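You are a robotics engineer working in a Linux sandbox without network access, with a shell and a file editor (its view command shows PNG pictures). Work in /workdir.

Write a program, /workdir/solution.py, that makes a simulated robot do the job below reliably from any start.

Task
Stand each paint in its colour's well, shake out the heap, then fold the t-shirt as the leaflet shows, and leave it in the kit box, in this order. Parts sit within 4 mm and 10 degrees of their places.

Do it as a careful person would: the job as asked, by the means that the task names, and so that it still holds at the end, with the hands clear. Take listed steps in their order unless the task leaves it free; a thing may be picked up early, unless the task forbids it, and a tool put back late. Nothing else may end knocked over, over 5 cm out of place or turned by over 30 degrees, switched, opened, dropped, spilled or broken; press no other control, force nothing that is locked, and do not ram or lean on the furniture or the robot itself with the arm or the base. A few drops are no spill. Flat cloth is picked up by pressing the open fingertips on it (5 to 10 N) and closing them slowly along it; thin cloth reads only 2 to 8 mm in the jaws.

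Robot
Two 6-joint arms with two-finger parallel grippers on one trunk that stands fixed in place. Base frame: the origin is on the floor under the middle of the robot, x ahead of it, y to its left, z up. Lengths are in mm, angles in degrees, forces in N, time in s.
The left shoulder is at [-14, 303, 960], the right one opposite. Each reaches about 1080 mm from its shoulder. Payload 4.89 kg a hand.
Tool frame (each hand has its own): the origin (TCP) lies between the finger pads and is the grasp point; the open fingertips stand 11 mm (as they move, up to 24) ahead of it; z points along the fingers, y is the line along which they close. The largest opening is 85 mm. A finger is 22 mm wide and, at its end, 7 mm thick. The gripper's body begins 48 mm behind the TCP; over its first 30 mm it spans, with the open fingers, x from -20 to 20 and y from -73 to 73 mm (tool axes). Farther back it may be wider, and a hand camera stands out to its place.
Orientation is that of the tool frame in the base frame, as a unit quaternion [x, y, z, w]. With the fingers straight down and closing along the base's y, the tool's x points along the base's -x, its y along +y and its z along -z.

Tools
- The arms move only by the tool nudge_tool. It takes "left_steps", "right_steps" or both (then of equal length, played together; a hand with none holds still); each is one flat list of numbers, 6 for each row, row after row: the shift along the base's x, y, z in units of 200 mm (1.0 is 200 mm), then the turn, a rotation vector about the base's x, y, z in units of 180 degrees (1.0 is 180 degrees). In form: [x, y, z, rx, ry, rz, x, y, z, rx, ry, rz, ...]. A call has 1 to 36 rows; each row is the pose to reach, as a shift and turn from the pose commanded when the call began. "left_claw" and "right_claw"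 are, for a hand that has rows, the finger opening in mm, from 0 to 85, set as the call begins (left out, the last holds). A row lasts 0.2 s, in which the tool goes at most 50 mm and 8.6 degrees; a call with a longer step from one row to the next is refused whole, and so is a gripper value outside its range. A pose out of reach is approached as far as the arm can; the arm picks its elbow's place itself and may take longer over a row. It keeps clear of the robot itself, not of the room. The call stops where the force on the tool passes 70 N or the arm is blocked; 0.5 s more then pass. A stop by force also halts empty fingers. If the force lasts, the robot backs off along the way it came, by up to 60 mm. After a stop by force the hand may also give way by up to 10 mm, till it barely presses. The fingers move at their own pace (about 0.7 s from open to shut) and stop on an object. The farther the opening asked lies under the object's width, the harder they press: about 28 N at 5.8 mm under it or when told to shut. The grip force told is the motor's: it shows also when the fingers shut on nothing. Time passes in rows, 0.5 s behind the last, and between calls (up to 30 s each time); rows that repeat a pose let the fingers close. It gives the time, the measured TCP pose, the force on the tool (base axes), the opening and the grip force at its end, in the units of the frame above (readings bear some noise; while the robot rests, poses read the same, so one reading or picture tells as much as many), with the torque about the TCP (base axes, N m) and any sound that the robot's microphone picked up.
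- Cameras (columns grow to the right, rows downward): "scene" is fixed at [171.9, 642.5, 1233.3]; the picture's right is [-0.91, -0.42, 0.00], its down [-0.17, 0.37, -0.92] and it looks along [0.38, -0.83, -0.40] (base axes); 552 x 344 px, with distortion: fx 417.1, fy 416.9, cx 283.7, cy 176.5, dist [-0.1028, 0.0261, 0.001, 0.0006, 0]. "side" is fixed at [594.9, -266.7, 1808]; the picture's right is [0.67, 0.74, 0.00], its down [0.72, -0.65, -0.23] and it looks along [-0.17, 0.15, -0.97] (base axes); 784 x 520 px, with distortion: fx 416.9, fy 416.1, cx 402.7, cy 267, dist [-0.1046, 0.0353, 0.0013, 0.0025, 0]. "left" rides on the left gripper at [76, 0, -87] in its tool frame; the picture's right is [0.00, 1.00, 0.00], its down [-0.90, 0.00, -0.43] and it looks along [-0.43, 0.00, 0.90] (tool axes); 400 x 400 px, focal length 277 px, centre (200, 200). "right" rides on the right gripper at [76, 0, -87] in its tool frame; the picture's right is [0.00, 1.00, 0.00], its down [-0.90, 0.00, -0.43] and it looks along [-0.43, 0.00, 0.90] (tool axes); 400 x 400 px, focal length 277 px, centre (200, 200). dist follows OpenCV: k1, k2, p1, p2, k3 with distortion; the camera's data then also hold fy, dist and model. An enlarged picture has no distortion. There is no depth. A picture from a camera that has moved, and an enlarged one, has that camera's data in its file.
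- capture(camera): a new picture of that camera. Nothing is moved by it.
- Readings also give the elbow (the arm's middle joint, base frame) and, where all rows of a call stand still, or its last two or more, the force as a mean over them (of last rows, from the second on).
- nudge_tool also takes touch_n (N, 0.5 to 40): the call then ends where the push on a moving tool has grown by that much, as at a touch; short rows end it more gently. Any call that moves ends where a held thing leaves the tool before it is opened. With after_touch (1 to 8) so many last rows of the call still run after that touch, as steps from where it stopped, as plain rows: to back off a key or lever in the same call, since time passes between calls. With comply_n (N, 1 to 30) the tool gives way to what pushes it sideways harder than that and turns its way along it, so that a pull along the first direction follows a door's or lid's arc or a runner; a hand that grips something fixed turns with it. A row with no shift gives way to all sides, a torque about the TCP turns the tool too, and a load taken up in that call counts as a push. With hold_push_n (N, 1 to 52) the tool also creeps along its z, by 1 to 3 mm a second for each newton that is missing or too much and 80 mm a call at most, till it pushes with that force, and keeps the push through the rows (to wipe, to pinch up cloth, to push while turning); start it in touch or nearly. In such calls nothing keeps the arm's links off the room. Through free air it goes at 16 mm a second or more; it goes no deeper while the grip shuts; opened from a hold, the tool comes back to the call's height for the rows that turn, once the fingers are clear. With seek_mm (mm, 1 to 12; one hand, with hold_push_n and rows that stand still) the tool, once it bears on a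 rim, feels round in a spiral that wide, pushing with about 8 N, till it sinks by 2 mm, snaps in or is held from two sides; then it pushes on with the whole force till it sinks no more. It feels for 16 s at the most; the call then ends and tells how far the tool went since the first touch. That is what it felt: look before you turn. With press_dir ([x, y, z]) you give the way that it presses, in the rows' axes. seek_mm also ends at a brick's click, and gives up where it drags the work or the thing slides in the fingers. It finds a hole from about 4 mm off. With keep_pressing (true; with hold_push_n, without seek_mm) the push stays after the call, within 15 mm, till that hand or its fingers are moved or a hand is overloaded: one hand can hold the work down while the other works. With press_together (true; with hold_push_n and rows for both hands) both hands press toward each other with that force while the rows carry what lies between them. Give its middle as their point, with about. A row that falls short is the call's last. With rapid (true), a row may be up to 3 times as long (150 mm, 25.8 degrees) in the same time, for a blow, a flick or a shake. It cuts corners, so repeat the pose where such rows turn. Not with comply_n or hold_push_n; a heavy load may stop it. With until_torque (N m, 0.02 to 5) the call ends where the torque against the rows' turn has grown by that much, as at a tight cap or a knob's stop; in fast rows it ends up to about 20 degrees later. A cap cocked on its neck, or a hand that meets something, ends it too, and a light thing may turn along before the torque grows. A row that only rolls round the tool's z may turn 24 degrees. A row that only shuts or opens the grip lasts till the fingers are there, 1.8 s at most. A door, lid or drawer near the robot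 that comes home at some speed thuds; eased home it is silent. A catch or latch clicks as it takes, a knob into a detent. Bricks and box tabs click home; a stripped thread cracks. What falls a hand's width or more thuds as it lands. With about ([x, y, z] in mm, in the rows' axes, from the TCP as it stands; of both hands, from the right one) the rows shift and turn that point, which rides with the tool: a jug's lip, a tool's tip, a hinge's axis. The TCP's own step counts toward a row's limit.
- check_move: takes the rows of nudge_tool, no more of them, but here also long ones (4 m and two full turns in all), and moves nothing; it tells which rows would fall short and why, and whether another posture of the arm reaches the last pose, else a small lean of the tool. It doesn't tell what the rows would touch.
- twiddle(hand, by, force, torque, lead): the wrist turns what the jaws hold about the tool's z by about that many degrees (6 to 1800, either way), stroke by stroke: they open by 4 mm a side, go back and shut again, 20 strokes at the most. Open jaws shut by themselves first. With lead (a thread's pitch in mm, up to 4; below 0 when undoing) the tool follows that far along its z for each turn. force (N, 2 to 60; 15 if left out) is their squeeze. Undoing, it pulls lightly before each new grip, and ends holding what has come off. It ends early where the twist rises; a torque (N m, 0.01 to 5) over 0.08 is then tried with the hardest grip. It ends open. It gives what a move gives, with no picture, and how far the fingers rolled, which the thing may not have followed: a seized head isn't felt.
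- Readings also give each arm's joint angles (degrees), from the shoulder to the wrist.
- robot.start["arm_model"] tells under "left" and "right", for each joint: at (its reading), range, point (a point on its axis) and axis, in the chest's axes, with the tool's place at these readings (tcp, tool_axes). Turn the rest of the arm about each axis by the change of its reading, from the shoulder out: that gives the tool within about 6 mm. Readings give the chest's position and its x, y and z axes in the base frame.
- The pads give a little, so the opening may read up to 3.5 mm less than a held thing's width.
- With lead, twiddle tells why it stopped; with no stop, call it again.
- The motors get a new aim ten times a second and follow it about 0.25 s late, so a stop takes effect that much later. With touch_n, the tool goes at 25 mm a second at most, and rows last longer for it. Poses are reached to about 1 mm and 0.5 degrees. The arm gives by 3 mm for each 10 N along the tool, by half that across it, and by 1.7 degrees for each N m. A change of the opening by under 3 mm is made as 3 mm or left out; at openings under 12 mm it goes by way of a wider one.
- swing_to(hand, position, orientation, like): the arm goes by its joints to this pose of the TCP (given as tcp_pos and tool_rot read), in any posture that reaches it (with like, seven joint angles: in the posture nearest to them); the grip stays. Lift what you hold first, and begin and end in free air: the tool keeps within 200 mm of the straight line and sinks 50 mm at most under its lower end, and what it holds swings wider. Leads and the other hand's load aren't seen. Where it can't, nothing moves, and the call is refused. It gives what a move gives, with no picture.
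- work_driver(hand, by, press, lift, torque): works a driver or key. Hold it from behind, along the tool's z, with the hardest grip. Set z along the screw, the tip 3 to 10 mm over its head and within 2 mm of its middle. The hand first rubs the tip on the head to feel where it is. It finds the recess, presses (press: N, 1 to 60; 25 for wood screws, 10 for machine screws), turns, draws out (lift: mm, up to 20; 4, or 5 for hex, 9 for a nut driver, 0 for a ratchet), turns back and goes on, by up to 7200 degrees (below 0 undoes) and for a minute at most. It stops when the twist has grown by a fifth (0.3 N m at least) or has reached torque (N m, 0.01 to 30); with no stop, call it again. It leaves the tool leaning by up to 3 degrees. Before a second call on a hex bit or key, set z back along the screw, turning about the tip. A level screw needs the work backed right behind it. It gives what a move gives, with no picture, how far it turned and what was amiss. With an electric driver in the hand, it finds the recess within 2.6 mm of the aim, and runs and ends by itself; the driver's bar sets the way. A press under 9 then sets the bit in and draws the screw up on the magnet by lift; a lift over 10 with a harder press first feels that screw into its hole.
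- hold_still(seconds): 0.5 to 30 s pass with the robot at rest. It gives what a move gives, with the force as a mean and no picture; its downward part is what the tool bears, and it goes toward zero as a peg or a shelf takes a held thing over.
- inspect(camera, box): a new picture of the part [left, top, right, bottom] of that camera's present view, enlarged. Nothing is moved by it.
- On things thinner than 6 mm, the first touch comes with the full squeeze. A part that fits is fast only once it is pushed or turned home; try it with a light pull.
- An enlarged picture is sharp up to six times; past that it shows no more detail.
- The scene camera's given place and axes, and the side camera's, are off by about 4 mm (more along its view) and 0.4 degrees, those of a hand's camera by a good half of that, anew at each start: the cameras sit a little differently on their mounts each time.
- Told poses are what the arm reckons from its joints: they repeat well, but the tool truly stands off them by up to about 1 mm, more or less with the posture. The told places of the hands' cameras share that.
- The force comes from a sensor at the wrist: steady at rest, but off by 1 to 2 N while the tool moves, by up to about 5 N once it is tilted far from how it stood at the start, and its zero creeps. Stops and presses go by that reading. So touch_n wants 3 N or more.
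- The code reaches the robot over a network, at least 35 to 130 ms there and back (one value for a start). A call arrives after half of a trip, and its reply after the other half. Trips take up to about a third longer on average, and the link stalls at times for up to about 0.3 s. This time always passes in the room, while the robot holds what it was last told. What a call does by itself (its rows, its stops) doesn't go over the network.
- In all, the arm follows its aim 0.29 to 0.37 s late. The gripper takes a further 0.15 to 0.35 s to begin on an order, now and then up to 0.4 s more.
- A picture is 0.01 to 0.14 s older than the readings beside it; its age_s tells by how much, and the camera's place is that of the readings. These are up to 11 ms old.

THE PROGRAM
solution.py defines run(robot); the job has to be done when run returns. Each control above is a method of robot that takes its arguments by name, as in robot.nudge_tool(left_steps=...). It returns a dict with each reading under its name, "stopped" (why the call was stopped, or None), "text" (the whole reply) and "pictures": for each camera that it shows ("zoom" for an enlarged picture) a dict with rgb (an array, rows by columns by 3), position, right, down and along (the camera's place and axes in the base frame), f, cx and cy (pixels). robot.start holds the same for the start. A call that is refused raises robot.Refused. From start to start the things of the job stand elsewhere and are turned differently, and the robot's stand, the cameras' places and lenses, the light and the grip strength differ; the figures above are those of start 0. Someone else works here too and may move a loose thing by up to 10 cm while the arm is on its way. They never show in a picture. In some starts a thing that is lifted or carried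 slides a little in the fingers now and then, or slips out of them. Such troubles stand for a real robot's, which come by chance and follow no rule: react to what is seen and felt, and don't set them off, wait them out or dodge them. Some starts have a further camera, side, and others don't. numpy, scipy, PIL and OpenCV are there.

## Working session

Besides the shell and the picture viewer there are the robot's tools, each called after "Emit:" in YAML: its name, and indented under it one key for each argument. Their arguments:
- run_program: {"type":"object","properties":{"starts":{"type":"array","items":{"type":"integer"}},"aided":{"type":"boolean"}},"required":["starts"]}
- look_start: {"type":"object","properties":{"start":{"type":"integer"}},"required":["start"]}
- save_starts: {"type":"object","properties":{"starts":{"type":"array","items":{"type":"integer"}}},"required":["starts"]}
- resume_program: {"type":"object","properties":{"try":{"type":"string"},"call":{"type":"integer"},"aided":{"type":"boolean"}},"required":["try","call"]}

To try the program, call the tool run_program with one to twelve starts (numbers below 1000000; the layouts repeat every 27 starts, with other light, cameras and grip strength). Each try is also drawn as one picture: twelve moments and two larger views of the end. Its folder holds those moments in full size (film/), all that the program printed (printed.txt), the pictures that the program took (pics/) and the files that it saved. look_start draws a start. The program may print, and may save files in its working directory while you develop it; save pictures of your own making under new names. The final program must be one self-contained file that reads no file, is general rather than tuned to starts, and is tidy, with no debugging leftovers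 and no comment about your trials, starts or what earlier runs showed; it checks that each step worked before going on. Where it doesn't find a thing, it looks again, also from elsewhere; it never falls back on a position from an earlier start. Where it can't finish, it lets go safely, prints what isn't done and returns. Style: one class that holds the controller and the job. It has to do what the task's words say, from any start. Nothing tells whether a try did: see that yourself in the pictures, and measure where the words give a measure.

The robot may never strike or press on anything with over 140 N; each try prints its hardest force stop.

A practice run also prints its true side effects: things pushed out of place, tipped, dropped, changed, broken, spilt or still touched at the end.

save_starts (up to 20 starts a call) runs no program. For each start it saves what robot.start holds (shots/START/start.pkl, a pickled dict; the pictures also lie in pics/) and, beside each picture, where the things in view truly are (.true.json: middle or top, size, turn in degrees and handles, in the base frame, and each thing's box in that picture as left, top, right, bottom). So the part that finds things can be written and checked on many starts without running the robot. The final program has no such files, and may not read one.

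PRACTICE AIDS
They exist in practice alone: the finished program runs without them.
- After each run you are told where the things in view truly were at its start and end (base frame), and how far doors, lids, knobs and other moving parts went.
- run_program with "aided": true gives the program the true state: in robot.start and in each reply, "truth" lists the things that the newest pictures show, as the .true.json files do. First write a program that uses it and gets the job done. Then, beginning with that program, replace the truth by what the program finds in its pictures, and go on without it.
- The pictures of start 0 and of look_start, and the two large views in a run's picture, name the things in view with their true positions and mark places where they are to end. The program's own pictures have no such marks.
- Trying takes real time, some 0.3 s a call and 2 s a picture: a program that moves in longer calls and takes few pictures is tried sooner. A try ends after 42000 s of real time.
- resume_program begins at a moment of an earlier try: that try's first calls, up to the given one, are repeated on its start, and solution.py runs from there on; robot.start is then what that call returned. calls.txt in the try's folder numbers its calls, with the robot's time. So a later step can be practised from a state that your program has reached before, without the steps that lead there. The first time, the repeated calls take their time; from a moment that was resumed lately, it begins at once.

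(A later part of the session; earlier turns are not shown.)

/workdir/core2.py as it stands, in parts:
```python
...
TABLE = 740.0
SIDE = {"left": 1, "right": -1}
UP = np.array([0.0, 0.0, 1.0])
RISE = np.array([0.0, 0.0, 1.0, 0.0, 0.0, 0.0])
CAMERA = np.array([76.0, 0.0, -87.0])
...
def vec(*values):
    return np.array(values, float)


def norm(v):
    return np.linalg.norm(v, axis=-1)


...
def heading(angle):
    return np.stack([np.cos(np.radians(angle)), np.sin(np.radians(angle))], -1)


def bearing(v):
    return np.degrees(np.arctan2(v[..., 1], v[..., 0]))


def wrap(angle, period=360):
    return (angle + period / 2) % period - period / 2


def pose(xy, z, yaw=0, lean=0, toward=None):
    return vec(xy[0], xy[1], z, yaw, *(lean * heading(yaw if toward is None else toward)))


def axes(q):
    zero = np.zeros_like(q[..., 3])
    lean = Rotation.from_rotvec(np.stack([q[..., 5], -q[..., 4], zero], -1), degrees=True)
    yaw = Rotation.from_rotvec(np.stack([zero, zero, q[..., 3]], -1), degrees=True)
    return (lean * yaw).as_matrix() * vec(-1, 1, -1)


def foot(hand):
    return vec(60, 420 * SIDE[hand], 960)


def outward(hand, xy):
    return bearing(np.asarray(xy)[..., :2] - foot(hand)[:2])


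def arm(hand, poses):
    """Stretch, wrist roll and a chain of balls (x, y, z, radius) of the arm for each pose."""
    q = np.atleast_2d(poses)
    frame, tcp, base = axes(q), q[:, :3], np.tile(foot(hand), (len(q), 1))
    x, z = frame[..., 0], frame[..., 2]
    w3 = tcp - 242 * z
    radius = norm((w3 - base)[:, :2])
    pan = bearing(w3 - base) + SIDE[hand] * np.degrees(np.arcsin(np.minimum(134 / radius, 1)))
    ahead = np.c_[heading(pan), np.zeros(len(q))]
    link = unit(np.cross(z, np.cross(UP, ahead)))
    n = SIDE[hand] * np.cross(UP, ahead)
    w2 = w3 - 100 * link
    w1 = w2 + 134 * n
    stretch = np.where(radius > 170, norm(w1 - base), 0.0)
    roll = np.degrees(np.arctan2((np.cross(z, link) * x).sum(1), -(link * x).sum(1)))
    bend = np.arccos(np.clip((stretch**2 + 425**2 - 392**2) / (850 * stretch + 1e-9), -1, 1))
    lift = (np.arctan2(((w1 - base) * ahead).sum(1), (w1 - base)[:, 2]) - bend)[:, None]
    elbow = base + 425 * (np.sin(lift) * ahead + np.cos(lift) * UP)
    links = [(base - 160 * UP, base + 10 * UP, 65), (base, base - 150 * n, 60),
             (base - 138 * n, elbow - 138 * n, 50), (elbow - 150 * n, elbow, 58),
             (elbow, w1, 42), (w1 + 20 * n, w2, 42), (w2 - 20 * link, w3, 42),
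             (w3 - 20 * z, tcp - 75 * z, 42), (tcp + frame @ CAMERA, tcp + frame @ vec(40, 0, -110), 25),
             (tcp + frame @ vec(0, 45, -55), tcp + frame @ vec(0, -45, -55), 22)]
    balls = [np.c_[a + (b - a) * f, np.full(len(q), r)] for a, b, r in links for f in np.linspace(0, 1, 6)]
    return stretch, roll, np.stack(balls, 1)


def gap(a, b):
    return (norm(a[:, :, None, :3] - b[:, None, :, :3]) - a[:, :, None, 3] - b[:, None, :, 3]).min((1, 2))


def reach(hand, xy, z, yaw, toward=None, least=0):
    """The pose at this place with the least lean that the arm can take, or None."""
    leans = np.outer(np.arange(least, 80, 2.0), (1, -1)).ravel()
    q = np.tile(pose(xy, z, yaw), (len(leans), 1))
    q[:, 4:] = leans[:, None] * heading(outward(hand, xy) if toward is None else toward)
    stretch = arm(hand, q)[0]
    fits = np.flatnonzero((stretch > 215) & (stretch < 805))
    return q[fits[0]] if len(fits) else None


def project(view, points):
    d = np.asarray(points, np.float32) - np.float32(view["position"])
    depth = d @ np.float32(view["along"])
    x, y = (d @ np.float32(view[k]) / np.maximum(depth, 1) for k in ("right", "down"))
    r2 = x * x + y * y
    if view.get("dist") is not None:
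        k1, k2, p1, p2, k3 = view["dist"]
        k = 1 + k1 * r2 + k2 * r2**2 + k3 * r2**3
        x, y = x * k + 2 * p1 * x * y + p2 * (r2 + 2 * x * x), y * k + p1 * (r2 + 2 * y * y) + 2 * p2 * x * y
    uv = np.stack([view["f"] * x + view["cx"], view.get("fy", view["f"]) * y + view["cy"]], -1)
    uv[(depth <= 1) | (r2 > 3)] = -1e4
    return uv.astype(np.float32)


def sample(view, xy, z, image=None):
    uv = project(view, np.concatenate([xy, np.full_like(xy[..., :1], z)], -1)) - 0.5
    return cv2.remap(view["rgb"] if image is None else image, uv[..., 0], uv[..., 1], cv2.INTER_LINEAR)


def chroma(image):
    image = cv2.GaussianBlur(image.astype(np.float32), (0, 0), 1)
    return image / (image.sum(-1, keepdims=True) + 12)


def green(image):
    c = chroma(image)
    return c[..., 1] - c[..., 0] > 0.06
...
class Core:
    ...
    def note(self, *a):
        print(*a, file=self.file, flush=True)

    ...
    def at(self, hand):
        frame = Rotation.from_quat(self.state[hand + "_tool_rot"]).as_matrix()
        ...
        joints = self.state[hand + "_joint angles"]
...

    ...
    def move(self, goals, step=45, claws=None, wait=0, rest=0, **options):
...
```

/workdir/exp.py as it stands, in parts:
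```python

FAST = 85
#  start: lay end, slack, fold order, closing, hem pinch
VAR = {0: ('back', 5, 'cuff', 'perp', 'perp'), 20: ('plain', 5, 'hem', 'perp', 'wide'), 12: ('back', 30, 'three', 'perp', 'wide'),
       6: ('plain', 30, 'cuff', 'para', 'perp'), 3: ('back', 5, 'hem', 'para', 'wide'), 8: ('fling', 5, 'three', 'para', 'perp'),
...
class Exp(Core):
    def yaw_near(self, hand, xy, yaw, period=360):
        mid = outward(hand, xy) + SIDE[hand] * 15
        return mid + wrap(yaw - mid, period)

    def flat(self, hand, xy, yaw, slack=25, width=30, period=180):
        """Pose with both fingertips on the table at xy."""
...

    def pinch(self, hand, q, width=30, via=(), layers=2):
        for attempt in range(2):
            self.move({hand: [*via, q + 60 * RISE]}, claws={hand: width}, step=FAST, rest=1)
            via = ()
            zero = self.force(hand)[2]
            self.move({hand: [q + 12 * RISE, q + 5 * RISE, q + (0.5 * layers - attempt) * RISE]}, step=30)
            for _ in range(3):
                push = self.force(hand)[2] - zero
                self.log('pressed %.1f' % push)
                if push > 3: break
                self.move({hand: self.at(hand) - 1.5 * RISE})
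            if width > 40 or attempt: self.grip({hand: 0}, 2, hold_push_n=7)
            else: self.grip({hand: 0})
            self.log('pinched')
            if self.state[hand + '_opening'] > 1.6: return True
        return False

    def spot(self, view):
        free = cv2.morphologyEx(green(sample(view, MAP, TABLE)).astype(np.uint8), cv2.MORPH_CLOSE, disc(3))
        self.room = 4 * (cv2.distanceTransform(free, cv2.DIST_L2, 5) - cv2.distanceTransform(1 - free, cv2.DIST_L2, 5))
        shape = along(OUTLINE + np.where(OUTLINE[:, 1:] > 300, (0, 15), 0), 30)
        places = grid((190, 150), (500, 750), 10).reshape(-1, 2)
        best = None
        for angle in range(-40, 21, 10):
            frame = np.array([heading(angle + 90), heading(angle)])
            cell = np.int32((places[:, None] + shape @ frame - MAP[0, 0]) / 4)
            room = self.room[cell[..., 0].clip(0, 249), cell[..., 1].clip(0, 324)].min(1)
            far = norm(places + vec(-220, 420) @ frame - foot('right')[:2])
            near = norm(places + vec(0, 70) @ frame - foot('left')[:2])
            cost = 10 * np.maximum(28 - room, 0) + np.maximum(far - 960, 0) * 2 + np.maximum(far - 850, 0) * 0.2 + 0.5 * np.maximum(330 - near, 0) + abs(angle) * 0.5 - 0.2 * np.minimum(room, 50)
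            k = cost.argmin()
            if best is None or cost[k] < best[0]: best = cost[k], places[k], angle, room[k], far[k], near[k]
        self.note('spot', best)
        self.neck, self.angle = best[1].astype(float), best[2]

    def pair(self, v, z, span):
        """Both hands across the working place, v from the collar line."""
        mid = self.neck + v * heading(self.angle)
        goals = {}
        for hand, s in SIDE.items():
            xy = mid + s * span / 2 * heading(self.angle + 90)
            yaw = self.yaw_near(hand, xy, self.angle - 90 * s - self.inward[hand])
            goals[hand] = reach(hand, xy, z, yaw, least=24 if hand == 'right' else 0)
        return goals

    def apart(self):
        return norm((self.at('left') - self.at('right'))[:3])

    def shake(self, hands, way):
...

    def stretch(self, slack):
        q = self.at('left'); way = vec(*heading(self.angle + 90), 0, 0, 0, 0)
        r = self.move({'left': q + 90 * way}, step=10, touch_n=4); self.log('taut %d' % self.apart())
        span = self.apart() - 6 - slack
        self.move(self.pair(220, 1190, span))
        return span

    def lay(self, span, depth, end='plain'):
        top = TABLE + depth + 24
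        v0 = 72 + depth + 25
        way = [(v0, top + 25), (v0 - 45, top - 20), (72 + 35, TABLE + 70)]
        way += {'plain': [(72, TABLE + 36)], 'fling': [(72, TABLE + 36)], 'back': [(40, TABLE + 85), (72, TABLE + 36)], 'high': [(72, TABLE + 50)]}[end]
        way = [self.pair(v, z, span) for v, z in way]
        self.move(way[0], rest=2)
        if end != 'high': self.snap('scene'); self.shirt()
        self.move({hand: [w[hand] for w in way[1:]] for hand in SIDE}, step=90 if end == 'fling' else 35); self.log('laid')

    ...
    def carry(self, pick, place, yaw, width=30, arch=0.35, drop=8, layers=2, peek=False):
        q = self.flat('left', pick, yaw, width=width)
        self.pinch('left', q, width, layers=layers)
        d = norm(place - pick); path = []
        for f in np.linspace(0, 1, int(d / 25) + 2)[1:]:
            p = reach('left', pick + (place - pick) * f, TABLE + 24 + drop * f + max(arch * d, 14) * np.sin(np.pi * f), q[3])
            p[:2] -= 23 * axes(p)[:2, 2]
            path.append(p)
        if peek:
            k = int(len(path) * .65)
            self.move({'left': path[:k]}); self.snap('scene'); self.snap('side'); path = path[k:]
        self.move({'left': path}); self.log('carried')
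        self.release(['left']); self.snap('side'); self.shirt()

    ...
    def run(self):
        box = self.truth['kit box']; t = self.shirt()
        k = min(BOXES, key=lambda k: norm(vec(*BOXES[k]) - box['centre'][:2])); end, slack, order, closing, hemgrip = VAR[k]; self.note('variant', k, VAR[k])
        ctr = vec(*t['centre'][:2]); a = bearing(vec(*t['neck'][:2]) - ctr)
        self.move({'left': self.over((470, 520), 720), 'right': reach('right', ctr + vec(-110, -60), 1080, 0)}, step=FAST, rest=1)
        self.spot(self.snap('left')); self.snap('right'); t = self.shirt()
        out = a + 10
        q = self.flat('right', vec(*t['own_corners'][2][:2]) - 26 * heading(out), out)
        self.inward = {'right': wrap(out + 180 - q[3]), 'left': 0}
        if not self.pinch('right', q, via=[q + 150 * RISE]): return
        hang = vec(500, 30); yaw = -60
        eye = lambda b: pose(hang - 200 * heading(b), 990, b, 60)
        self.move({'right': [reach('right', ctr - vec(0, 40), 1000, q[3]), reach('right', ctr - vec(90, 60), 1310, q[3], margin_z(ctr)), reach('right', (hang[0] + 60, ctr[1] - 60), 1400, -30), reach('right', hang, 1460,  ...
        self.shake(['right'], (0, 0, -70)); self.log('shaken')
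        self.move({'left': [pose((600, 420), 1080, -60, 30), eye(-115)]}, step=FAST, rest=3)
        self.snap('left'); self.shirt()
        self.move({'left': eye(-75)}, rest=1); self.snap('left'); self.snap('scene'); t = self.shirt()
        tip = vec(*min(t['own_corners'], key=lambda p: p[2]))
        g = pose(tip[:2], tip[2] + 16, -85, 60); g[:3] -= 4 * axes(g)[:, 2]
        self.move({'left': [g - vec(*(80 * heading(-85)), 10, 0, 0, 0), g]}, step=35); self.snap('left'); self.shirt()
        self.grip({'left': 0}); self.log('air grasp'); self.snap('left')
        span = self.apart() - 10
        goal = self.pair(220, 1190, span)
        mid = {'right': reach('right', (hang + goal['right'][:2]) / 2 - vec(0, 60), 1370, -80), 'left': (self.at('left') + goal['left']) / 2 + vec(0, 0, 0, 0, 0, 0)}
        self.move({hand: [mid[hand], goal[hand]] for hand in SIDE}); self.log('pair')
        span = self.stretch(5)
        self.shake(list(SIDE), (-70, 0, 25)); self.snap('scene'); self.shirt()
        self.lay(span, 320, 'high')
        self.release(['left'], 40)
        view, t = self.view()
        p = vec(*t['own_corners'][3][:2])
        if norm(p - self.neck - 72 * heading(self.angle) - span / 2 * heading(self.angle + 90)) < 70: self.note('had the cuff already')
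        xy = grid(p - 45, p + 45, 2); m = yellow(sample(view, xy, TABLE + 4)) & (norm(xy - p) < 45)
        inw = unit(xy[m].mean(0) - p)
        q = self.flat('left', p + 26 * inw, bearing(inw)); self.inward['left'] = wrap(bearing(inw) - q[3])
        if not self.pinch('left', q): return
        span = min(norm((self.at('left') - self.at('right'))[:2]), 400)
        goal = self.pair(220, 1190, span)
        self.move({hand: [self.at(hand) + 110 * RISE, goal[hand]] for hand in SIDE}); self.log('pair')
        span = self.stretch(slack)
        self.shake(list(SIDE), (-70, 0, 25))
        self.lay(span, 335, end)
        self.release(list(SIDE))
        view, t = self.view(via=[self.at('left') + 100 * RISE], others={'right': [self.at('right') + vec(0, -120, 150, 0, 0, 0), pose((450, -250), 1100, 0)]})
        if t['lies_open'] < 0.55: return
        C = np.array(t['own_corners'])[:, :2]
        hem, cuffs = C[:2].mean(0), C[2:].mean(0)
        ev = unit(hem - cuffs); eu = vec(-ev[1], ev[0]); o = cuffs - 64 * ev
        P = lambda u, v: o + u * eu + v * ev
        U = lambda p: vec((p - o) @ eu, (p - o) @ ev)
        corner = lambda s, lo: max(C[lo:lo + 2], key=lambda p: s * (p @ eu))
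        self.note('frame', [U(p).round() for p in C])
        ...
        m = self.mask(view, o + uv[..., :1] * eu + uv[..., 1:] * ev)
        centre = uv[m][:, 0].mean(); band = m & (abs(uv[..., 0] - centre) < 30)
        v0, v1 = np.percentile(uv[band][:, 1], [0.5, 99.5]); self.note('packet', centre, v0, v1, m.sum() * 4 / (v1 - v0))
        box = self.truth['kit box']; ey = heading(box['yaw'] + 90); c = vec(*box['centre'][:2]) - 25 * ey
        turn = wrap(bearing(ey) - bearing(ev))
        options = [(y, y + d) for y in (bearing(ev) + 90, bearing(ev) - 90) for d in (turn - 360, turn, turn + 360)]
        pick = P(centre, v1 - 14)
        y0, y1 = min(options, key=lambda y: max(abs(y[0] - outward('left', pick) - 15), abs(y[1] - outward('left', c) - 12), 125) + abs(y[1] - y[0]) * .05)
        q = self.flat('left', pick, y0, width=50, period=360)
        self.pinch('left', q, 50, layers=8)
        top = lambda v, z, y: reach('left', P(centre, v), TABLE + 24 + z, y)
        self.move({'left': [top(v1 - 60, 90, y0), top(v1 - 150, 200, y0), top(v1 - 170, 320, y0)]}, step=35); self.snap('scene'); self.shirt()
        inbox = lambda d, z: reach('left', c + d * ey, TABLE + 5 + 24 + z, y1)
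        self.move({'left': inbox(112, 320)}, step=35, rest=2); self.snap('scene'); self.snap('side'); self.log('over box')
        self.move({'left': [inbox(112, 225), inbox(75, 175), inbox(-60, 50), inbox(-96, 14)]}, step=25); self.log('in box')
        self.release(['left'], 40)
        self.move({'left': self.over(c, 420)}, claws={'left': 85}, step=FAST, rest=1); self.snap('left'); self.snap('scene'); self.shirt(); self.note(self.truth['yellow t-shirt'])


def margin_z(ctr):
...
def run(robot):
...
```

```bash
        self.release(['left'], 40)
        self.move({'left': self.over(c, 420)}, claws={'left': 85}, step=FAST, rest=1); self.snap('left'); self.snap('scene'); self.shirt(); self.note(self.truth['yellow t-shirt'])


def margin_z(ctr):
    return None


def run(robot):
    Exp(robot).run()
E
cat > fake.py <<'E'
# kinematic stand-in for the robot: catches errors, unreachable poses and near collisions before a real try
import sys, pickle, numpy as np, copy, cv2
from scipy.spatial.transform import Rotation as Rot
from core0 import ik
from geo import truth
import core2 as K
LAY=pickle.load(open('layouts.pkl','rb'))
class Refused(Exception): pass
def q_of(p,R):
    z=R[:,2]; lean=np.degrees(np.arccos(np.clip(-z[2],-1,1)))*K.unit(z[:2])
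    x=Rot.from_rotvec([-lean[1],lean[0],0],degrees=True).apply(-R[:,0]); return K.vec(*p,K.bearing(x),*lean)
class Fake:
    Refused=Refused
    def __init__(s,i):
        s.start=pickle.load(open(f'shots/{i}/start.pkl','rb')); s.T=truth(i); s.start['truth']=list(s.T.values()); s.st={k:v for k,v in s.start.items() if k!='pictures'}
        s.lay=LAY[i]; s.warn=[]; s.n=0; s.cloth=None; s.tag=''
        l=s.lay['leaf']; s.lc=K.vec(*l['centre'][:2]); a=l['yaw']+90; s.lf=np.array([K.heading(a),K.heading(a+90)])
        d,w=np.meshgrid(np.linspace(0,1,12),np.linspace(-210,210,18)); xy=s.lc+np.stack([-96+192*d,w],-1)@s.lf
        s.leaf=np.c_[xy.reshape(-1,2),(740+265*d).ravel(),np.zeros(d.size)][None]
        s.xf=min(l['centre'][0]-570,s.lay['B'][:,0].min()-15) if 'xf2' not in s.lay else s.lay['xf2']
    def w(s,*a): s.warn.append((s.n,s.tag)+a)
    def nudge_tool(s,**kw):
        st=s.st=dict(s.st); st['stopped']=None; st['text']=''; n=0; Q={}; s.n+=1
        for h in('left','right'):
            p0=np.array(st[h+'_tcp_pos']); R0=Rot.from_quat(st[h+'_tool_rot']); Q[h]=[q_of(p0,R0.as_matrix())]
            if h+'_steps' not in kw: continue
            rows=np.array(kw[h+'_steps']).reshape(-1,6); assert np.isfinite(rows).all()
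            if 'touch_n' in kw: rows=rows[:max(1,int(len(rows)*s.touch))]; st['stopped']='touch'
            n=len(rows); assert n<=36
            pp,Rp=p0,R0; m=3 if kw.get('rapid') else 1; q6=st[h+'_joint angles'][6]; Q[h]=[]; bad=None
            for r in rows:
                p=p0+r[:3]*200; R=Rot.from_rotvec(r[3:]*np.pi)*R0
                if np.linalg.norm(p-pp)>50*m or np.degrees((R*Rp.inv()).magnitude())>8.6*m: raise Refused('step')
                pp,Rp=p,R; j=ik(h,p,R.as_matrix()); Q[h].append(q_of(p,R.as_matrix()))
                if j is None: bad=('unreachable',h,p.round().tolist()); continue
                j=j[0]
                if abs(j[5])>170 or abs(j[5]-q6)>90 or j[2]>152 or j[3]<-60 or not 15<j[4]<165: bad=('joint',h,p.round().tolist(),j.round().tolist())
                q6=j[5]; st[h+'_joint angles']=[j[0],j[1],0,*j[2:]]
            if bad: s.w(*bad)
            st[h+'_tcp_pos']=p.round(1).tolist(); st[h+'_tool_rot']=R.as_quat().tolist()
            if h+'_claw' in kw: st[h+'_opening']=max(kw[h+'_claw'],3)
            st[h+'_force']=[0,0,5. if p[2]<770 else 0.]
        B={h:K.arm(h,np.array(Q[h]))[2] for h in Q}
        g=K.gap(B['left'],B['right'])
        if g.min()<40: s.w('arms',int(g.min()),int(g.argmin()),len(g))
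        for h in B:
            if h+'_steps' not in kw: continue
            g=K.gap(B[h][:,:18],B[h][:,36:])
            if g.min()<20: s.w('self',h,int(g.min()))
            g=K.gap(B[h],s.leaf)
            if g.min()<12: s.w('leaflet',h,int(g.min()))
            low=(B[h][:,24:,2]-B[h][:,24:,3]).min()
            if low<755: s.w('low',h,int(low))
        st['t']+=0.2*n+0.7
        return st
    touch=0.3
    def render(s,h,size=400,box=(0,0,400,400)):
        R=Rot.from_quat(s.st[h+'_tool_rot']).as_matrix(); k=size/(box[2]-box[0])
        c=dict(position=np.array(s.st[h+'_tcp_pos'])+R@K.CAMERA,right=R[:,1],down=R@K.vec(-.903,0,-.43),along=R@K.vec(-.43,0,.903),f=277.*k,cx=(200.-box[0])*k,cy=(200.-box[1])*k)
        u,v=np.meshgrid(np.arange(size)+.5,np.arange(size)+.5); d=c['along']+((u-c['cx'])/c['f'])[...,None]*c['right']+((v-c['cy'])/c['f'])[...,None]*c['down']
        t=(740-c['position'][2])/np.minimum(d[...,2],-1e-3); P=c['position'][:2]+t[...,None]*d[...,:2]
        top=np.full((700,1000,3),(150,140,130),np.uint8); px=lambda P: np.int32(np.stack([(P[...,1]+600)/2,P[...,0]/2],-1))
        yl=min(s.lay['yl'],1050)
        cv2.fillPoly(top,[px(np.array([(s.xf,yl-1250),(s.xf+800,yl-1250),(s.xf+800,yl),(s.xf,yl)]))],(50,100,75))
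        cv2.fillPoly(top,[px(s.lay['B'])],(220,215,200)); cv2.fillPoly(top,[px(s.lay['L'])],(220,215,200))
        if s.cloth is not None: cv2.fillPoly(top,[px(s.cloth)],(200,150,30))
        c['rgb']=cv2.remap(top,np.float32((P[...,1]+600)/2),np.float32(P[...,0]/2),cv2.INTER_LINEAR); return c
    def capture(s,camera):
        return {'pictures':{camera:s.render(camera) if camera in('left','right') else s.start['pictures'][camera]},'truth':list(s.T.values())}
    def inspect(s,camera,box): return {'pictures':{'zoom':s.render(camera,600,box)}}
    def hold_still(s,seconds): return s.st
E
cat > t3.py <<'E'
from lay import *
L=pickle.load(open('layouts.pkl','rb'))
for i in range(27):
    T,g,X,Y=layout(i)
    n,lab,st,_=cv2.connectedComponentsWithStats(g.astype(np.uint8)); m=lab==1+st[1:,4].argmax()
    first=np.array([X[:,j][m[:,j]].min() for j in range(m.shape[1]) if m[:,j].sum()>50]); v,c=np.unique(first,return_counts=True)
    k=np.array([c[abs(v-x)<=4].sum() for x in v]).argmax(); L[i]['xf2']=v[k]; L[i]['yl']=Y[m].max(); print(i,v[k],Y[m].max(),end=' | ')
pickle.dump(L,open('layouts.pkl','wb'))
E
python t3.py
cat > t1.py <<'E'
from fake import *
import solution as S, traceback
def go(k):
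    f=Fake(k); e=S.Exp(f); T=f.T['yellow t-shirt']; n=[0]
    log=e.log
    def hook(s):
        f.tag=s; log(s)
        if hasattr(e,'neck'): fr=np.array([K.heading(e.angle+90),K.heading(e.angle)]); P=lambda *p:e.neck+np.array(p)@fr
        Z=lambda P,z=741:[[*p,z] for p in P]
        if s=='shaken': p=f.st['right_tcp_pos']; T['own_corners']=[[p[0]+20,p[1],p[2]-490]]*4
        if s=='laid':
            n[0]+=1
            if n[0]==1: f.cloth=P((240,72),(100,380),(-240,72)); T['own_corners']=Z(P((240,72),(0,200),(-240,72),(100,380)))
            else: f.cloth=P(*K.OUTLINE); T['own_corners']=Z(P((130,396),(-150,396),(-241,64),(241,64))); T['lies_open']=.9
        if s=='carried':
            n[0]+=1; m=3 if S.VAR.get(k,S.VAR[0])[2]=='three' else 2
            if n[0]==3+2*m: f.cloth=P((90,0),(90,396),(-90,396),(-90,0))
            if n[0]==4+2*m: f.cloth=P((90,0),(90,220),(-90,220),(-90,0))
    e.log=hook
    try: e.run()
    except Exception: print(k,traceback.format_exc()[-400:])
    print(k,round(f.st['t']),e.neck,e.angle,[l for l in open('log.txt') if 'spot' in l][0][-70:].strip())
    for w in f.warn: print('    ',w)
for k in (map(int,sys.argv[1:]) if len(sys.argv)>1 else S.VAR): go(k)
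E
cat core2.py exp.py > solution.py; time python t1.py
```

```text
0 192.0 832.0 | 1 236.0 904.0 | 2 236.0 1016.0 | 3 284.0 948.0 | 4 192.0 1032.0 | 5 240.0 992.0 | 6 236.0 932.0 | 7 196.0 728.0 | 8 232.0 884.0 | 9 192.0 868.0 | 10 100.0 984.0 | 11 188.0 992.0 | 12 192.0 932.0 | 13 184.0 984.0 | 14 248.0 992.0 | 15 236.0 884.0 | 16 184.0 1048.0 | 17 236.0 936.0 | 18 244.0 1088.0 | 19 228.0 920.0 | 20 228.0 876.0 | 21 244.0 1016.0 | 22 288.0 956.0 | 23 288.0 1004.0 | 24 184.0 1036.0 | 25 292.0 1068.0 | 26 240.0 932.0 | 0 142 [290. 580.] -20 62794), np.float64(850.8081465829523), np.float64(325.5715761223809))
     (16, 'taut 489', 'joint', 'right', [276.0, 331.0, 790.0], [63.0, 46.0, 90.0, 160.0, 95.0, 174.0])
     (16, 'taut 489', 'arms', 2, 14, 15)
     (17, 'laid', 'arms', 2, 0, 7)
     (18, 'laid', 'arms', 1, 0, 9)
     (19, 'view', 'arms', 30, 5, 7)
     (20, 'view', 'arms', 26, 3, 4)
     (21, 'pressed 5.0', 'arms', 26, 0, 1)
     (22, 'pinched', 'joint', 'right', [322.0, 326.0, 987.0], [60.0, 32.0, 81.0, 136.0, 95.0, 170.0])
     (22, 'pinched', 'arms', 14, 2, 13)
     (27, 'taut 427', 'joint', 'right', [287.0, 360.0, 776.0], [63.0, 51.0, 84.0, 158.0, 94.0, 174.0])
     (27, 'taut 427', 'arms', -40, 15, 18)
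     (28, 'laid', 'joint', 'right', [286.0, 360.0, 836.0], [63.0, 45.0, 83.0, 152.0, 94.0, 174.0])
     (28, 'laid', 'arms', -10, 5, 7)
     (29, 'laid', 'joint', 'right', [286.0, 280.0, 936.0], [60.0, 29.0, 95.0, 147.0, 96.0, 171.0])
     (29, 'laid', 'arms', -20, 0, 13)
     (63, 'pinched', 'arms', 18, 22, 25)
     (64, 'over box', 'arms', -46, 10, 18)
     (65, 'in box', 'arms', 11, 6, 7)
     (66, 'in box', 'arms', -38, 8, 10)
20 137 [290. 300.] 0 9628), np.float64(820.0609733428363), np.float64(323.10988842807024))
     (64, 'over box', 'arms', 13, 11, 18)
     (65, 'in box', 'arms', 36, 6, 7)
     (66, 'in box', 'arms', -4, 1, 7)
12 155 [270. 630.] -20 .3628), np.float64(877.3593105717937), np.float64(332.6733695944583))
     (14, 'taut 489', 'joint', 'right', [325.0, 330.0, 1215.0], [60.0, 29.0, 52.0, 105.0, 92.0, 171.0])
     (14, 'taut 489', 'arms', 24, 0, 7)
     (16, 'taut 489', 'joint', 'left', [419.0, 830.0, 790.0], [-63.0, 26.0, 116.0, 142.0, 90.0, -173.0])
     (16, 'taut 489', 'joint', 'right', [256.0, 381.0, 790.0], [66.0, 50.0, 81.0, 155.0, 94.0, 177.0])
     (16, 'taut 489', 'arms', -38, 14, 15)
     (17, 'laid', 'joint', 'left', [420.0, 830.0, 850.0], [-63.0, 20.0, 114.0, 133.0, 90.0, -173.0])
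     (17, 'laid', 'arms', -38, 0, 7)
     (18, 'laid', 'arms', -40, 1, 9)
     (19, 'view', 'arms', -12, 5, 7)
     (20, 'view', 'arms', -16, 3, 4)
     (21, 'pressed 5.0', 'arms', -16, 0, 1)
     (22, 'pinched', 'joint', 'right', [347.0, 372.0, 1074.0], [60.0, 36.0, 61.0, 120.0, 94.0, 171.0])
     (22, 'pinched', 'arms', -28, 2, 13)
     (25, 'taut 427', 'joint', 'right', [340.0, 371.0, 1215.0], [61.0, 37.0, 38.0, 99.0, 92.0, 171.0])
     (25, 'taut 427', 'arms', 25, 0, 7)
     (27, 'taut 427', 'joint', 'right', [271.0, 422.0, 776.0], [66.0, 56.0, 71.0, 151.0, 94.0, 177.0])
     (27, 'taut 427', 'arms', -68, 15, 18)
     (28, 'laid', 'joint', 'right', [271.0, 422.0, 836.0], [66.0, 52.0, 70.0, 146.0, 94.0, 177.0])
     (28, 'laid', 'arms', -42, 4, 7)
     (29, 'laid', 'joint', 'right', [271.0, 302.0, 986.0], [62.0, 27.0, 88.0, 139.0, 96.0, 173.0])
     (29, 'laid', 'arms', -37, 1, 13)
6 140 [320. 430.] -10 575195), np.float64(847.238905652954), np.float64(328.9436042255734))
     (63, 'pinched', 'arms', -17, 15, 18)
     (64, 'over box', 'arms', -1, 0, 18)
3 140 [320. 380.] 0 1876), np.float64(893.7561188601732), np.float64(332.41540277189324))
8 152 [280. 590.] -10 (36.0), np.float64(934.618451448102), np.float64(329.24041696654297))
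     (2, '', 'unreachable', 'right', [914.0, -69.0, 914.0])
     (16, 'taut 489', 'arms', 21, 14, 15)
     (17, 'laid', 'arms', 21, 0, 7)
     (18, 'laid', 'arms', 19, 1, 9)
     (22, 'pinched', 'arms', 29, 2, 13)
     (27, 'taut 427', 'arms', 9, 6, 7)
     (28, 'laid', 'arms', 7, 5, 7)
     (29, 'laid', 'arms', 0, 0, 13)
23 148 [380. 640.] -30 (28.0), np.float64(874.112910448184), np.float64(423.19964330034924))
     (11, 'air grasp', 'joint', 'right', [455.0, 330.0, 1190.0], [52.0, 38.0, 41.0, 103.0, 94.0, 173.0])
     (13, 'taut 489', 'joint', 'right', [451.0, 323.0, 1190.0], [52.0, 36.0, 44.0, 104.0, 94.0, 173.0])
     (14, 'taut 489', 'joint', 'right', [451.0, 323.0, 1190.0], [52.0, 36.0, 44.0, 104.0, 94.0, 173.0])
     (15, 'taut 489', 'joint', 'right', [485.0, 303.0, 1174.0], [49.0, 36.0, 47.0, 106.0, 94.0, 170.0])
     (16, 'taut 489', 'joint', 'left', [562.0, 811.0, 790.0], [-50.0, 35.0, 100.0, 135.0, 90.0, -170.0])
     (16, 'taut 489', 'joint', 'right', [323.0, 397.0, 790.0], [62.0, 54.0, 73.0, 151.0, 94.0, -177.0])
     (16, 'taut 489', 'arms', 16, 14, 15)
     (17, 'laid', 'joint', 'left', [562.0, 811.0, 850.0], [-50.0, 30.0, 98.0, 127.0, 90.0, -170.0])
     (17, 'laid', 'arms', 16, 0, 7)
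     (18, 'laid', 'arms', 17, 0, 10)
     (19, 'view', 'arms', 19, 5, 7)
     (20, 'view', 'arms', 7, 3, 4)
     (21, 'pressed 5.0', 'arms', 7, 0, 1)
     (22, 'pinched', 'joint', 'right', [323.0, 397.0, 900.0], [62.0, 46.0, 71.0, 140.0, 94.0, -177.0])
     (22, 'pinched', 'arms', -15, 2, 36)
     (23, 'pinched', 'joint', 'right', [470.0, 357.0, 1190.0], [52.0, 45.0, 28.0, 97.0, 94.0, 173.0])
     (25, 'taut 427', 'joint', 'right', [469.0, 354.0, 1190.0], [52.0, 44.0, 30.0, 98.0, 94.0, 173.0])
     (26, 'taut 427', 'joint', 'right', [469.0, 354.0, 1190.0], [52.0, 44.0, 30.0, 98.0, 94.0, 173.0])
     (27, 'taut 427', 'joint', 'right', [506.0, 333.0, 1177.0], [49.0, 43.0, 33.0, 100.0, 94.0, 170.0])
     (28, 'taut 427', 'joint', 'right', [341.0, 428.0, 776.0], [62.0, 60.0, 64.0, 148.0, 94.0, -177.0])
     (28, 'taut 427', 'arms', -1, 15, 18)
     (29, 'laid', 'joint', 'right', [341.0, 428.0, 836.0], [62.0, 55.0, 64.0, 142.0, 94.0, -177.0])
     (29, 'laid', 'arms', 12, 0, 7)
     (30, 'laid', 'joint', 'right', [347.0, 277.0, 992.0], [55.0, 27.0, 86.0, 136.0, 96.0, -170.0])
14 138 [310. 590.] -20 62799), np.float64(871.4034337346063), np.float64(347.9212013033352))
     (16, 'taut 489', 'joint', 'right', [296.0, 341.0, 790.0], [62.0, 48.0, 87.0, 158.0, 94.0, 173.0])
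     (16, 'taut 489', 'arms', 10, 14, 15)
     (17, 'laid', 'arms', 10, 0, 7)
     (18, 'laid', 'arms', 10, 0, 9)
     (19, 'view', 'arms', 37, 5, 7)
     (20, 'view', 'arms', 32, 3, 4)
     (21, 'pressed 5.0', 'arms', 32, 0, 1)
     (22, 'pinched', 'joint', 'right', [326.0, 338.0, 958.0], [60.0, 35.0, 80.0, 139.0, 94.0, 171.0])
     (22, 'pinched', 'arms', 17, 2, 13)
     (27, 'taut 427', 'joint', 'right', [308.0, 375.0, 776.0], [62.0, 53.0, 79.0, 155.0, 94.0, 173.0])
     (27, 'taut 427', 'arms', 5, 15, 16)
     (28, 'laid', 'joint', 'right', [308.0, 375.0, 836.0], [62.0, 47.0, 79.0, 150.0, 94.0, 173.0])
     (28, 'laid', 'arms', 4, 4, 7)
     (29, 'laid', 'joint', 'right', [308.0, 335.0, 886.0], [61.0, 39.0, 85.0, 148.0, 95.0, 172.0])
     (29, 'laid', 'arms', -3, 0, 13)
18 151 [260. 530.] 0 2(20.0), np.float64(957.7577981932593), np.float64(291.547594742265))
     (2, '', 'unreachable', 'right', [959.0, -63.0, 915.0])
     (28, 'laid', 'arms', 34, 6, 7)
7 155 [230. 490.] -10 16.0), np.float64(826.0677769565685), np.float64(245.83871212759522))
     (16, 'taut 489', 'arms', 34, 14, 15)
     (17, 'laid', 'arms', 34, 0, 7)
     (18, 'laid', 'arms', 28, 1, 9)
     (22, 'pinched', 'arms', 20, 2, 13)
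     (27, 'taut 427', 'arms', -18, 15, 18)
     (28, 'laid', 'arms', 0, 6, 7)
     (29, 'laid', 'arms', 29, 0, 13)
1 161 [330. 660.] -30 1.1876), np.float64(857.892353212188), np.float64(389.0189715978538))
     (11, 'air grasp', 'joint', 'right', [405.0, 350.0, 1190.0], [56.0, 37.0, 42.0, 103.0, 94.0, 176.0])
     (13, 'taut 489', 'joint', 'right', [401.0, 343.0, 1190.0], [55.0, 35.0, 45.0, 104.0, 94.0, 176.0])
     (14, 'taut 489', 'joint', 'right', [401.0, 343.0, 1190.0], [55.0, 35.0, 45.0, 104.0, 94.0, 176.0])
     (14, 'taut 489', 'arms', 5, 0, 7)
     (15, 'taut 489', 'joint', 'right', [469.0, 303.0, 1158.0], [50.0, 34.0, 52.0, 110.0, 94.0, 171.0])
     (16, 'taut 489', 'joint', 'left', [527.0, 823.0, 800.0], [-53.0, 32.0, 103.0, 135.0, 90.0, -173.0])
     (16, 'taut 489', 'joint', 'right', [302.0, 400.0, 810.0], [63.0, 52.0, 74.0, 150.0, 94.0, 176.0])
     (16, 'taut 489', 'arms', -14, 35, 36)
     (17, 'taut 489', 'joint', 'left', [512.0, 831.0, 790.0], [-55.0, 33.0, 104.0, 137.0, 90.0, -175.0])
     (17, 'taut 489', 'joint', 'right', [273.0, 417.0, 790.0], [66.0, 55.0, 72.0, 150.0, 94.0, -173.0])
     (17, 'taut 489', 'arms', -30, 21, 22)
     (18, 'laid', 'joint', 'left', [512.0, 831.0, 850.0], [-55.0, 27.0, 102.0, 129.0, 90.0, -175.0])
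     (18, 'laid', 'arms', -30, 0, 7)
     (19, 'laid', 'arms', -25, 1, 10)
     (20, 'view', 'arms', -6, 0, 7)
     (21, 'view', 'arms', -14, 3, 4)
     (22, 'pressed 5.0', 'arms', -14, 0, 1)
     (23, 'pinched', 'joint', 'right', [273.0, 417.0, 900.0], [66.0, 47.0, 69.0, 140.0, 94.0, -173.0])
     (23, 'pinched', 'arms', -40, 1, 36)
     (24, 'pinched', 'joint', 'right', [420.0, 377.0, 1190.0], [56.0, 44.0, 30.0, 98.0, 94.0, 177.0])
     (24, 'pinched', 'arms', 27, 0, 12)
     (26, 'taut 427', 'joint', 'right', [417.0, 370.0, 1190.0], [56.0, 42.0, 34.0, 100.0, 94.0, 177.0])
     (27, 'taut 427', 'joint', 'right', [416.0, 370.0, 1190.0], [56.0, 42.0, 34.0, 100.0, 94.0, 177.0])
     (27, 'taut 427', 'arms', 15, 0, 7)
     (28, 'taut 427', 'joint', 'right', [490.0, 327.0, 1164.0], [50.0, 40.0, 41.0, 105.0, 94.0, 171.0])
     (29, 'taut 427', 'joint', 'right', [288.0, 444.0, 776.0], [65.0, 60.0, 64.0, 148.0, 94.0, -174.0])
     (29, 'taut 427', 'arms', -32, 28, 29)
     (30, 'laid', 'joint', 'right', [288.0, 444.0, 836.0], [65.0, 55.0, 64.0, 142.0, 94.0, -174.0])
     (30, 'laid', 'arms', -32, 0, 7)
     (31, 'laid', 'joint', 'right', [288.0, 324.0, 986.0], [61.0, 31.0, 83.0, 137.0, 96.0, -178.0])
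     (31, 'laid', 'arms', -7, 1, 22)
13 139 [280. 610.] -20 3628), np.float64(867.6768538469659), np.float64(330.52200669205547))
     (16, 'taut 489', 'joint', 'left', [429.0, 810.0, 790.0], [-61.0, 25.0, 117.0, 143.0, 90.0, -171.0])
     (16, 'taut 489', 'joint', 'right', [266.0, 361.0, 790.0], [64.0, 49.0, 85.0, 157.0, 94.0, 175.0])
     (16, 'taut 489', 'arms', -20, 14, 15)
     (17, 'laid', 'joint', 'left', [430.0, 810.0, 850.0], [-61.0, 19.0, 115.0, 134.0, 90.0, -171.0])
     (17, 'laid', 'arms', -20, 0, 7)
     (18, 'laid', 'arms', -22, 1, 9)
     (19, 'view', 'arms', 6, 5, 7)
     (20, 'view', 'arms', 1, 3, 4)
     (21, 'pressed 5.0', 'arms', 1, 0, 1)
     (22, 'pinched', 'joint', 'right', [342.0, 354.0, 1045.0], [59.0, 34.0, 68.0, 126.0, 94.0, 170.0])
     (22, 'pinched', 'arms', -10, 2, 13)
     (27, 'taut 427', 'joint', 'right', [277.0, 390.0, 776.0], [65.0, 53.0, 78.0, 155.0, 94.0, 175.0])
     (27, 'taut 427', 'arms', -61, 15, 18)
     (28, 'laid', 'joint', 'right', [276.0, 390.0, 836.0], [65.0, 48.0, 77.0, 149.0, 94.0, 175.0])
     (28, 'laid', 'arms', -29, 5, 7)
     (29, 'laid', 'joint', 'right', [276.0, 270.0, 986.0], [60.0, 24.0, 94.0, 141.0, 96.0, 171.0])
     (29, 'laid', 'arms', -38, 0, 13)
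real	0m10.477s
user	0m10.432s
sys	0m0.364s
```

```bash
cd /workdir && python -c "
import pickle
s=pickle.load(open('shots/0/start.pkl','rb'))
m=s['arm_model']['left']
print([ (j['range']) for j in (m['joints'] if 'joints' in m else m)] if isinstance(m,dict) and 'joints' in m else str(m)[:900])
"
```

```text
{'at': [32.27, 25.36, 0.0, 67.64, 93.02, 89.98, 32.31], 'range': [[-170.0, 170.0], [-95.0, 112.0], [0.0, 0.0], [2.0, 164.0], [-66.0, 273.0], [-170.0, 170.0], [-175.0, 175.0]], 'point': [[60.0, 420.0, 0.0], [-13.7, 303.3, 0.0], [-13.7, 303.3, 0.0], [210.2, 316.9, 384.0], [541.2, 107.9, 363.5], [473.4, 0.5, 363.5], [557.9, -53.0, 263.6]], 'axis': [[0.0, 0.0, -1.0], [0.534, 0.8455, 0.0], [0.0, 0.0, 0.0], [0.534, 0.8455, 0.0], [-0.534, -0.8455, 0.0], [0.8455, -0.534, 0.0003], [0.0, 0.0005, 1.0]], 'slides': [False, False, False, False, False, False, False], 'tcp': [557.9, -53.0, 121.5], 'tool_axes': [[-1.0, -0.0007, 0.0], [-0.0007, 1.0, -0.0005], [0.0, -0.0005, -1.0]]}
```

```bash
cd /workdir && python - <<'E'
s=open('core2.py').read()
a=s.index('def gap('); b=s.index('def project(')
s=s[:a]+'''def gap(a, b):
    """Least distance between the chains of balls a and b, pose by pose."""
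    a, b = np.float32(a), np.float32(b)
    p, q = a[..., :3], b[..., :3]
    square = (p * p).sum(2)[:, :, None] + (q * q).sum(2)[:, None] - 2 * p @ q.transpose(0, 2, 1)
    return (np.sqrt(np.maximum(square, 0)) - a[:, :, None, 3] - b[:, None, :, 3]).min((1, 2))


def excess(value, limit):
    return np.maximum(value - limit, 0)


def strain(hand, poses, other=None):
    """How far each pose is from being easy for the arm and clear of the other arm."""
    stretch, roll, balls = arm(hand, poses)
    cost = 5 * excess(stretch, 800) + 3 * excess(215, stretch) + 3 * excess(abs(roll), 155)
    cost += 3 * excess(30, gap(balls[:, :18], balls[:, 36:]))
    cost += 3 * excess(TABLE + 40, (balls[:, 24:, 2] - balls[:, 24:, 3]).min(1))
    if other is not None:
        cost += 2 * excess(75, gap(balls, arm(OTHER[hand], other)[2]))
    return cost


def stance(hand, xy, height, yaw, twist=0, other=None, near=None):
    """The easiest pose that has the fingertips at this place and height over the table."""
    middle = outward(hand, xy)
    leans = [(0, 0)] + [m * heading(middle + d) for m in (8, 16, 26, 36, 48, 60, 72) for d in (0, 35, -35, 75, -75, 180, 140, -140)]
    turns = np.unique([-twist, 0, twist])
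    q = np.array([(*xy, TABLE + height, yaw + turn, *lean) for turn in turns for lean in leans])
    q[:, :3] -= 24 * axes(q)[..., 2]
    cost = strain(hand, q, other) + norm(q[:, 4:]) * 0.6 + abs(q[:, 3] - yaw) * 0.4
    if near is not None:
        cost += 0.4 * norm((q - near)[:, 3:])
    return q[cost.argmin()]


def natural(hand, xy, yaw, period=360):
    """The same yaw, within the wrist's range."""
    middle = outward(hand, xy) + SIDE[hand] * 15
    return middle + wrap(yaw - middle, period)


def on_table(hand, xy, yaw, width, other=None, period=180):
    """A pose near this yaw that sets both open fingertips on the table, one on each side of xy."""
    turn, lean = (a.ravel() for a in np.meshgrid(np.arange(-90, 91, 15), (0, 4, -4, 8, -8, *range(-44, -8, 6), *range(14, 45, 6))))
    yaws = natural(hand, xy, yaw + turn, period)
    slope = np.radians(lean)
    tip = np.c_[xy + heading(yaws) * np.clip(lean, -10, 10)[:, None], TABLE + 11 * abs(np.sin(slope))]
    q = np.c_[tip, yaws, lean[:, None] * heading(yaws)]
    q[:, :3] -= (24 - 13 * (width / 85) ** 2.6) * axes(q)[..., 2]
    return q[(strain(hand, q, other) + abs(lean) + 0.5 * abs(turn) + excess(abs(turn), 30)).argmin()]


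def tip_of(q):
    return q[:3] + 24 * axes(q)[:, 2]


'''+s[b:]
s=s.replace('SIDE = {"left": 1, "right": -1}\n','SIDE = {"left": 1, "right": -1}\nOTHER = {"left": "right", "right": "left"}\n')
open('core2.py','w').write(s)

s=open('exp.py').read()
a=s.index('    def yaw_near'); b=s.index('    def pinch')
s=s[:a]+s[b:]
s=s.replace('''            far = norm(places + vec(-220, 420) @ frame - foot('right')[:2])
''','''            far = norm(places + vec(-220, 420) @ frame - foot('right')[:2])
            tight = norm(places + vec(-220, 60) @ frame - vec(150, 400))
''').replace("+ 0.5 * np.maximum(330 - near, 0) + abs(angle) * 0.5","+ 0.2 * excess(330, near) + excess(220, near) + 0.6 * excess(220, tight) + abs(angle) * 0.8")
a=s.index('    def pair('); b=s.index('    def apart')
s=s[:a]+'''    def pair(self, v, height, span, near=None):
        """Both hands across the working place, v from the collar line."""
        mid = self.neck + v * heading(self.angle)
        goals = {}
        for hand, s in SIDE.items():
            xy = mid + s * span / 2 * heading(self.angle + 90)
            yaw = natural(hand, xy, self.angle - 90 * s - self.inward[hand])
            goals[hand] = stance(hand, xy, height, yaw, 30, goals.get('left'), near and near[hand])
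        return goals

'''+s[b:]
s=s.replace("return norm((self.at('left') - self.at('right'))[:3])","return norm(tip_of(self.at('left')) - tip_of(self.at('right')))")
s=s.replace("self.pair(220, 1190, span)","self.pair(HOLD, 420, span)")
s=s.replace("""        span = self.apart() - 6 - slack
        self.move(self.pair(HOLD, 420, span))
        return span""","""        self.move({'left': self.at('left') - (6 + slack) * way})
        return self.apart()""")
a=s.index('        top = TABLE + depth + 24'); b=s.index('        self.move(way[0], rest=2)')
s=s[:a]+'''        v0 = 72 + depth + 25
        keys = [(v0, depth + 25), (v0 - 45, depth - 20), (240, (depth + 46) / 2 - 15), (72 + 35, 46)]
        keys += {'plain': [(72, 12)], 'fling': [(72, 12)], 'back': [(42, 55), (72, 12)], 'high': [(72, 26)]}[end]
        way = []
        for v, z in keys[::-1]: way.insert(0, self.pair(v, z, span, way[0] if way else None))
'''+s[b:]
s=s.replace("q = self.flat('left', pick, yaw, width=width)","q = on_table('left', pick, yaw, width)")
a=s.index('        for f in np.linspace(0, 1, int(d / 25)'); b=s.index('        if peek:')
s=s[:a]+'''        last = stance('left', place, drop, q[3], near=q)
        for f in np.linspace(0, 1, int(d / 25) + 2)[1:]:
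            p = q + (last - q) * min(1, 1.5 * f)
            p[:3] = vec(*(pick + (place - pick) * f), TABLE + drop * f + max(arch * d, 14) * np.sin(np.pi * f)) - 24 * axes(p)[:, 2]
            path.append(p)
'''+s[b:]
s=s.replace("reach('right', ctr + vec(-110, -60), 1080, 0)","stance('right', ctr + vec(-130, -60), 310, 0)")
s=s.replace("q = self.flat('right', vec(*t['own_corners'][2][:2]) - 26 * heading(out), out)","q = on_table('right', vec(*t['own_corners'][2][:2]) - 27 * heading(out), out + 25, 30)")
s=s.replace("via=[q + 150 * RISE]","via=[q + vec(-30, -20, 150, 0, 0, 0)]")
a=s.index("        self.move({'right': [reach('right', ctr - vec(0, 40)"); b=s.index("        self.shake(['right']")
s=s[:a]+'''        way = [q]
        for xy, z, y in [(ctr - (0, 50), 230, q[3]), (ctr - (90, 60), 550, q[3]), (vec(hang[0] + 80, ctr[1] - 60), 640, -10), (hang, 700, -30)]:
            way.append(stance('right', xy, z, y, near=way[-1]))
        self.move({'right': way[1:]})
'''+s[b:]
s=s.replace("reach('right', (hang + goal['right'][:2]) / 2 - vec(0, 60), 1370, -80)","(self.at('right') + goal['right']) / 2")
s=s.replace("q = self.flat('left', p + 26 * inw, bearing(inw));","q = on_table('left', p + 26 * inw, bearing(inw) + 25, 30, self.at('right'));")
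s=s.replace("span = min(norm((self.at('left') - self.at('right'))[:2]), 400)","span = min(self.apart(), 410)")
s=s.replace("[self.at('right') + vec(0, -120, 150, 0, 0, 0), pose((450, -250), 1100, 0)]","[self.at('right') + vec(60, -150, 120, 0, 0, 0), pose((560, -520), 1100, 0)]")
s=s.replace("via=[self.at('left') + 100 * RISE]","via=[self.at('left') + vec(60, 0, 120, 0, 0, 0)]")
s=s.replace("q = self.flat('left', pick, y0, width=50, period=360)","q = on_table('left', pick, y0, 50, period=360)")
s=s.replace("reach('left', P(centre, v), TABLE + 24 + z, y)","stance('left', P(centre, v), z, y)").replace("reach('left', c + d * ey, TABLE + 5 + 24 + z, y1)","stance('left', c + d * ey, 5 + z, y1)")
s=s.replace("def margin_z(ctr):\n    return None\n\n\n","").replace("FAST = 85\n","FAST = 85\nHOLD = 280\n")
open('exp.py','w').write(s)
s=open('t1.py').read()
s=s.replace("""    print(k,round(f.st['t']),e.neck,e.angle,[l for l in open('log.txt') if 'spot' in l][0][-70:].strip())
    for w in f.warn: print('    ',w)""","""    print(k,round(f.st['t']),e.neck,e.angle,len(f.warn),'; '.join(' '.join(map(str,w)) for w in f.warn[:4]))""")
open('t1.py','w').write(s)
E
cat core2.py exp.py > solution.py; time python t1.py
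```

```text
0 140 [240. 310.] 0 0 
20 137 [290. 300.] 0 0 
12 154 [240. 400.] 0 0 
6 140 [320. 430.] -10 0 
3 139 [320. 380.] 0 0 
8 151 [280. 470.] -10 0 
23 138 [340. 560.] -10 0 
14 137 [330. 540.] -10 0 
18 151 [260. 500.] 0 0 
7 155 [230. 490.] -10 1 33 pinched joint left [312.0, 327.0, 828.0] [5.0, -9.0, 152.0, 141.0, 75.0, -97.0]
1 156 [400. 740.] -40 1 23 pinched joint right [438.0, 412.0, 1092.0] [46.0, 46.0, 66.0, 162.0, 138.0, -172.0]
13 139 [250. 440.] 0 0 
real	0m8.854s
user	0m8.854s
sys	0m0.272s
```

```bash
cd /workdir && python - <<'E'
s=open('core2.py').read()
s=s.replace("""    roll = np.degrees(np.arctan2((np.cross(z, link) * x).sum(1), -(link * x).sum(1)))
""","""    roll = np.degrees(np.arctan2((np.cross(z, link) * x).sum(1), -(link * x).sum(1)))
    roll = q[:, 3] - pan + wrap(roll - q[:, 3] + pan)
""")
open('core2.py','w').write(s)
s=open('exp.py').read()
s=s.replace("range(-40, 21, 10)","range(-20, 21, 10)")
s=s.replace("def run(robot):\n    Exp(robot).run()","def run(robot):\n    e = Exp(robot)\n    try:\n        e.run()\n    except Exception:\n        import traceback; e.note(traceback.format_exc()); print('EXC')")
open('exp.py','w').write(s)
E
cat core2.py exp.py > solution.py; python t1.py 1 7 23 22 2
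```

```text
1 138 [270. 550.] -10 1 33 pinched joint left [347.0, 417.0, 845.0] [-18.0, -13.0, 152.0, 141.0, 80.0, -105.0]
7 155 [230. 490.] -10 1 33 pinched joint left [312.0, 327.0, 828.0] [5.0, -9.0, 152.0, 141.0, 75.0, -97.0]
23 138 [340. 560.] -10 0 
22 137 [330. 530.] -10 0 
2 140 [290. 470.] -10 0 
```

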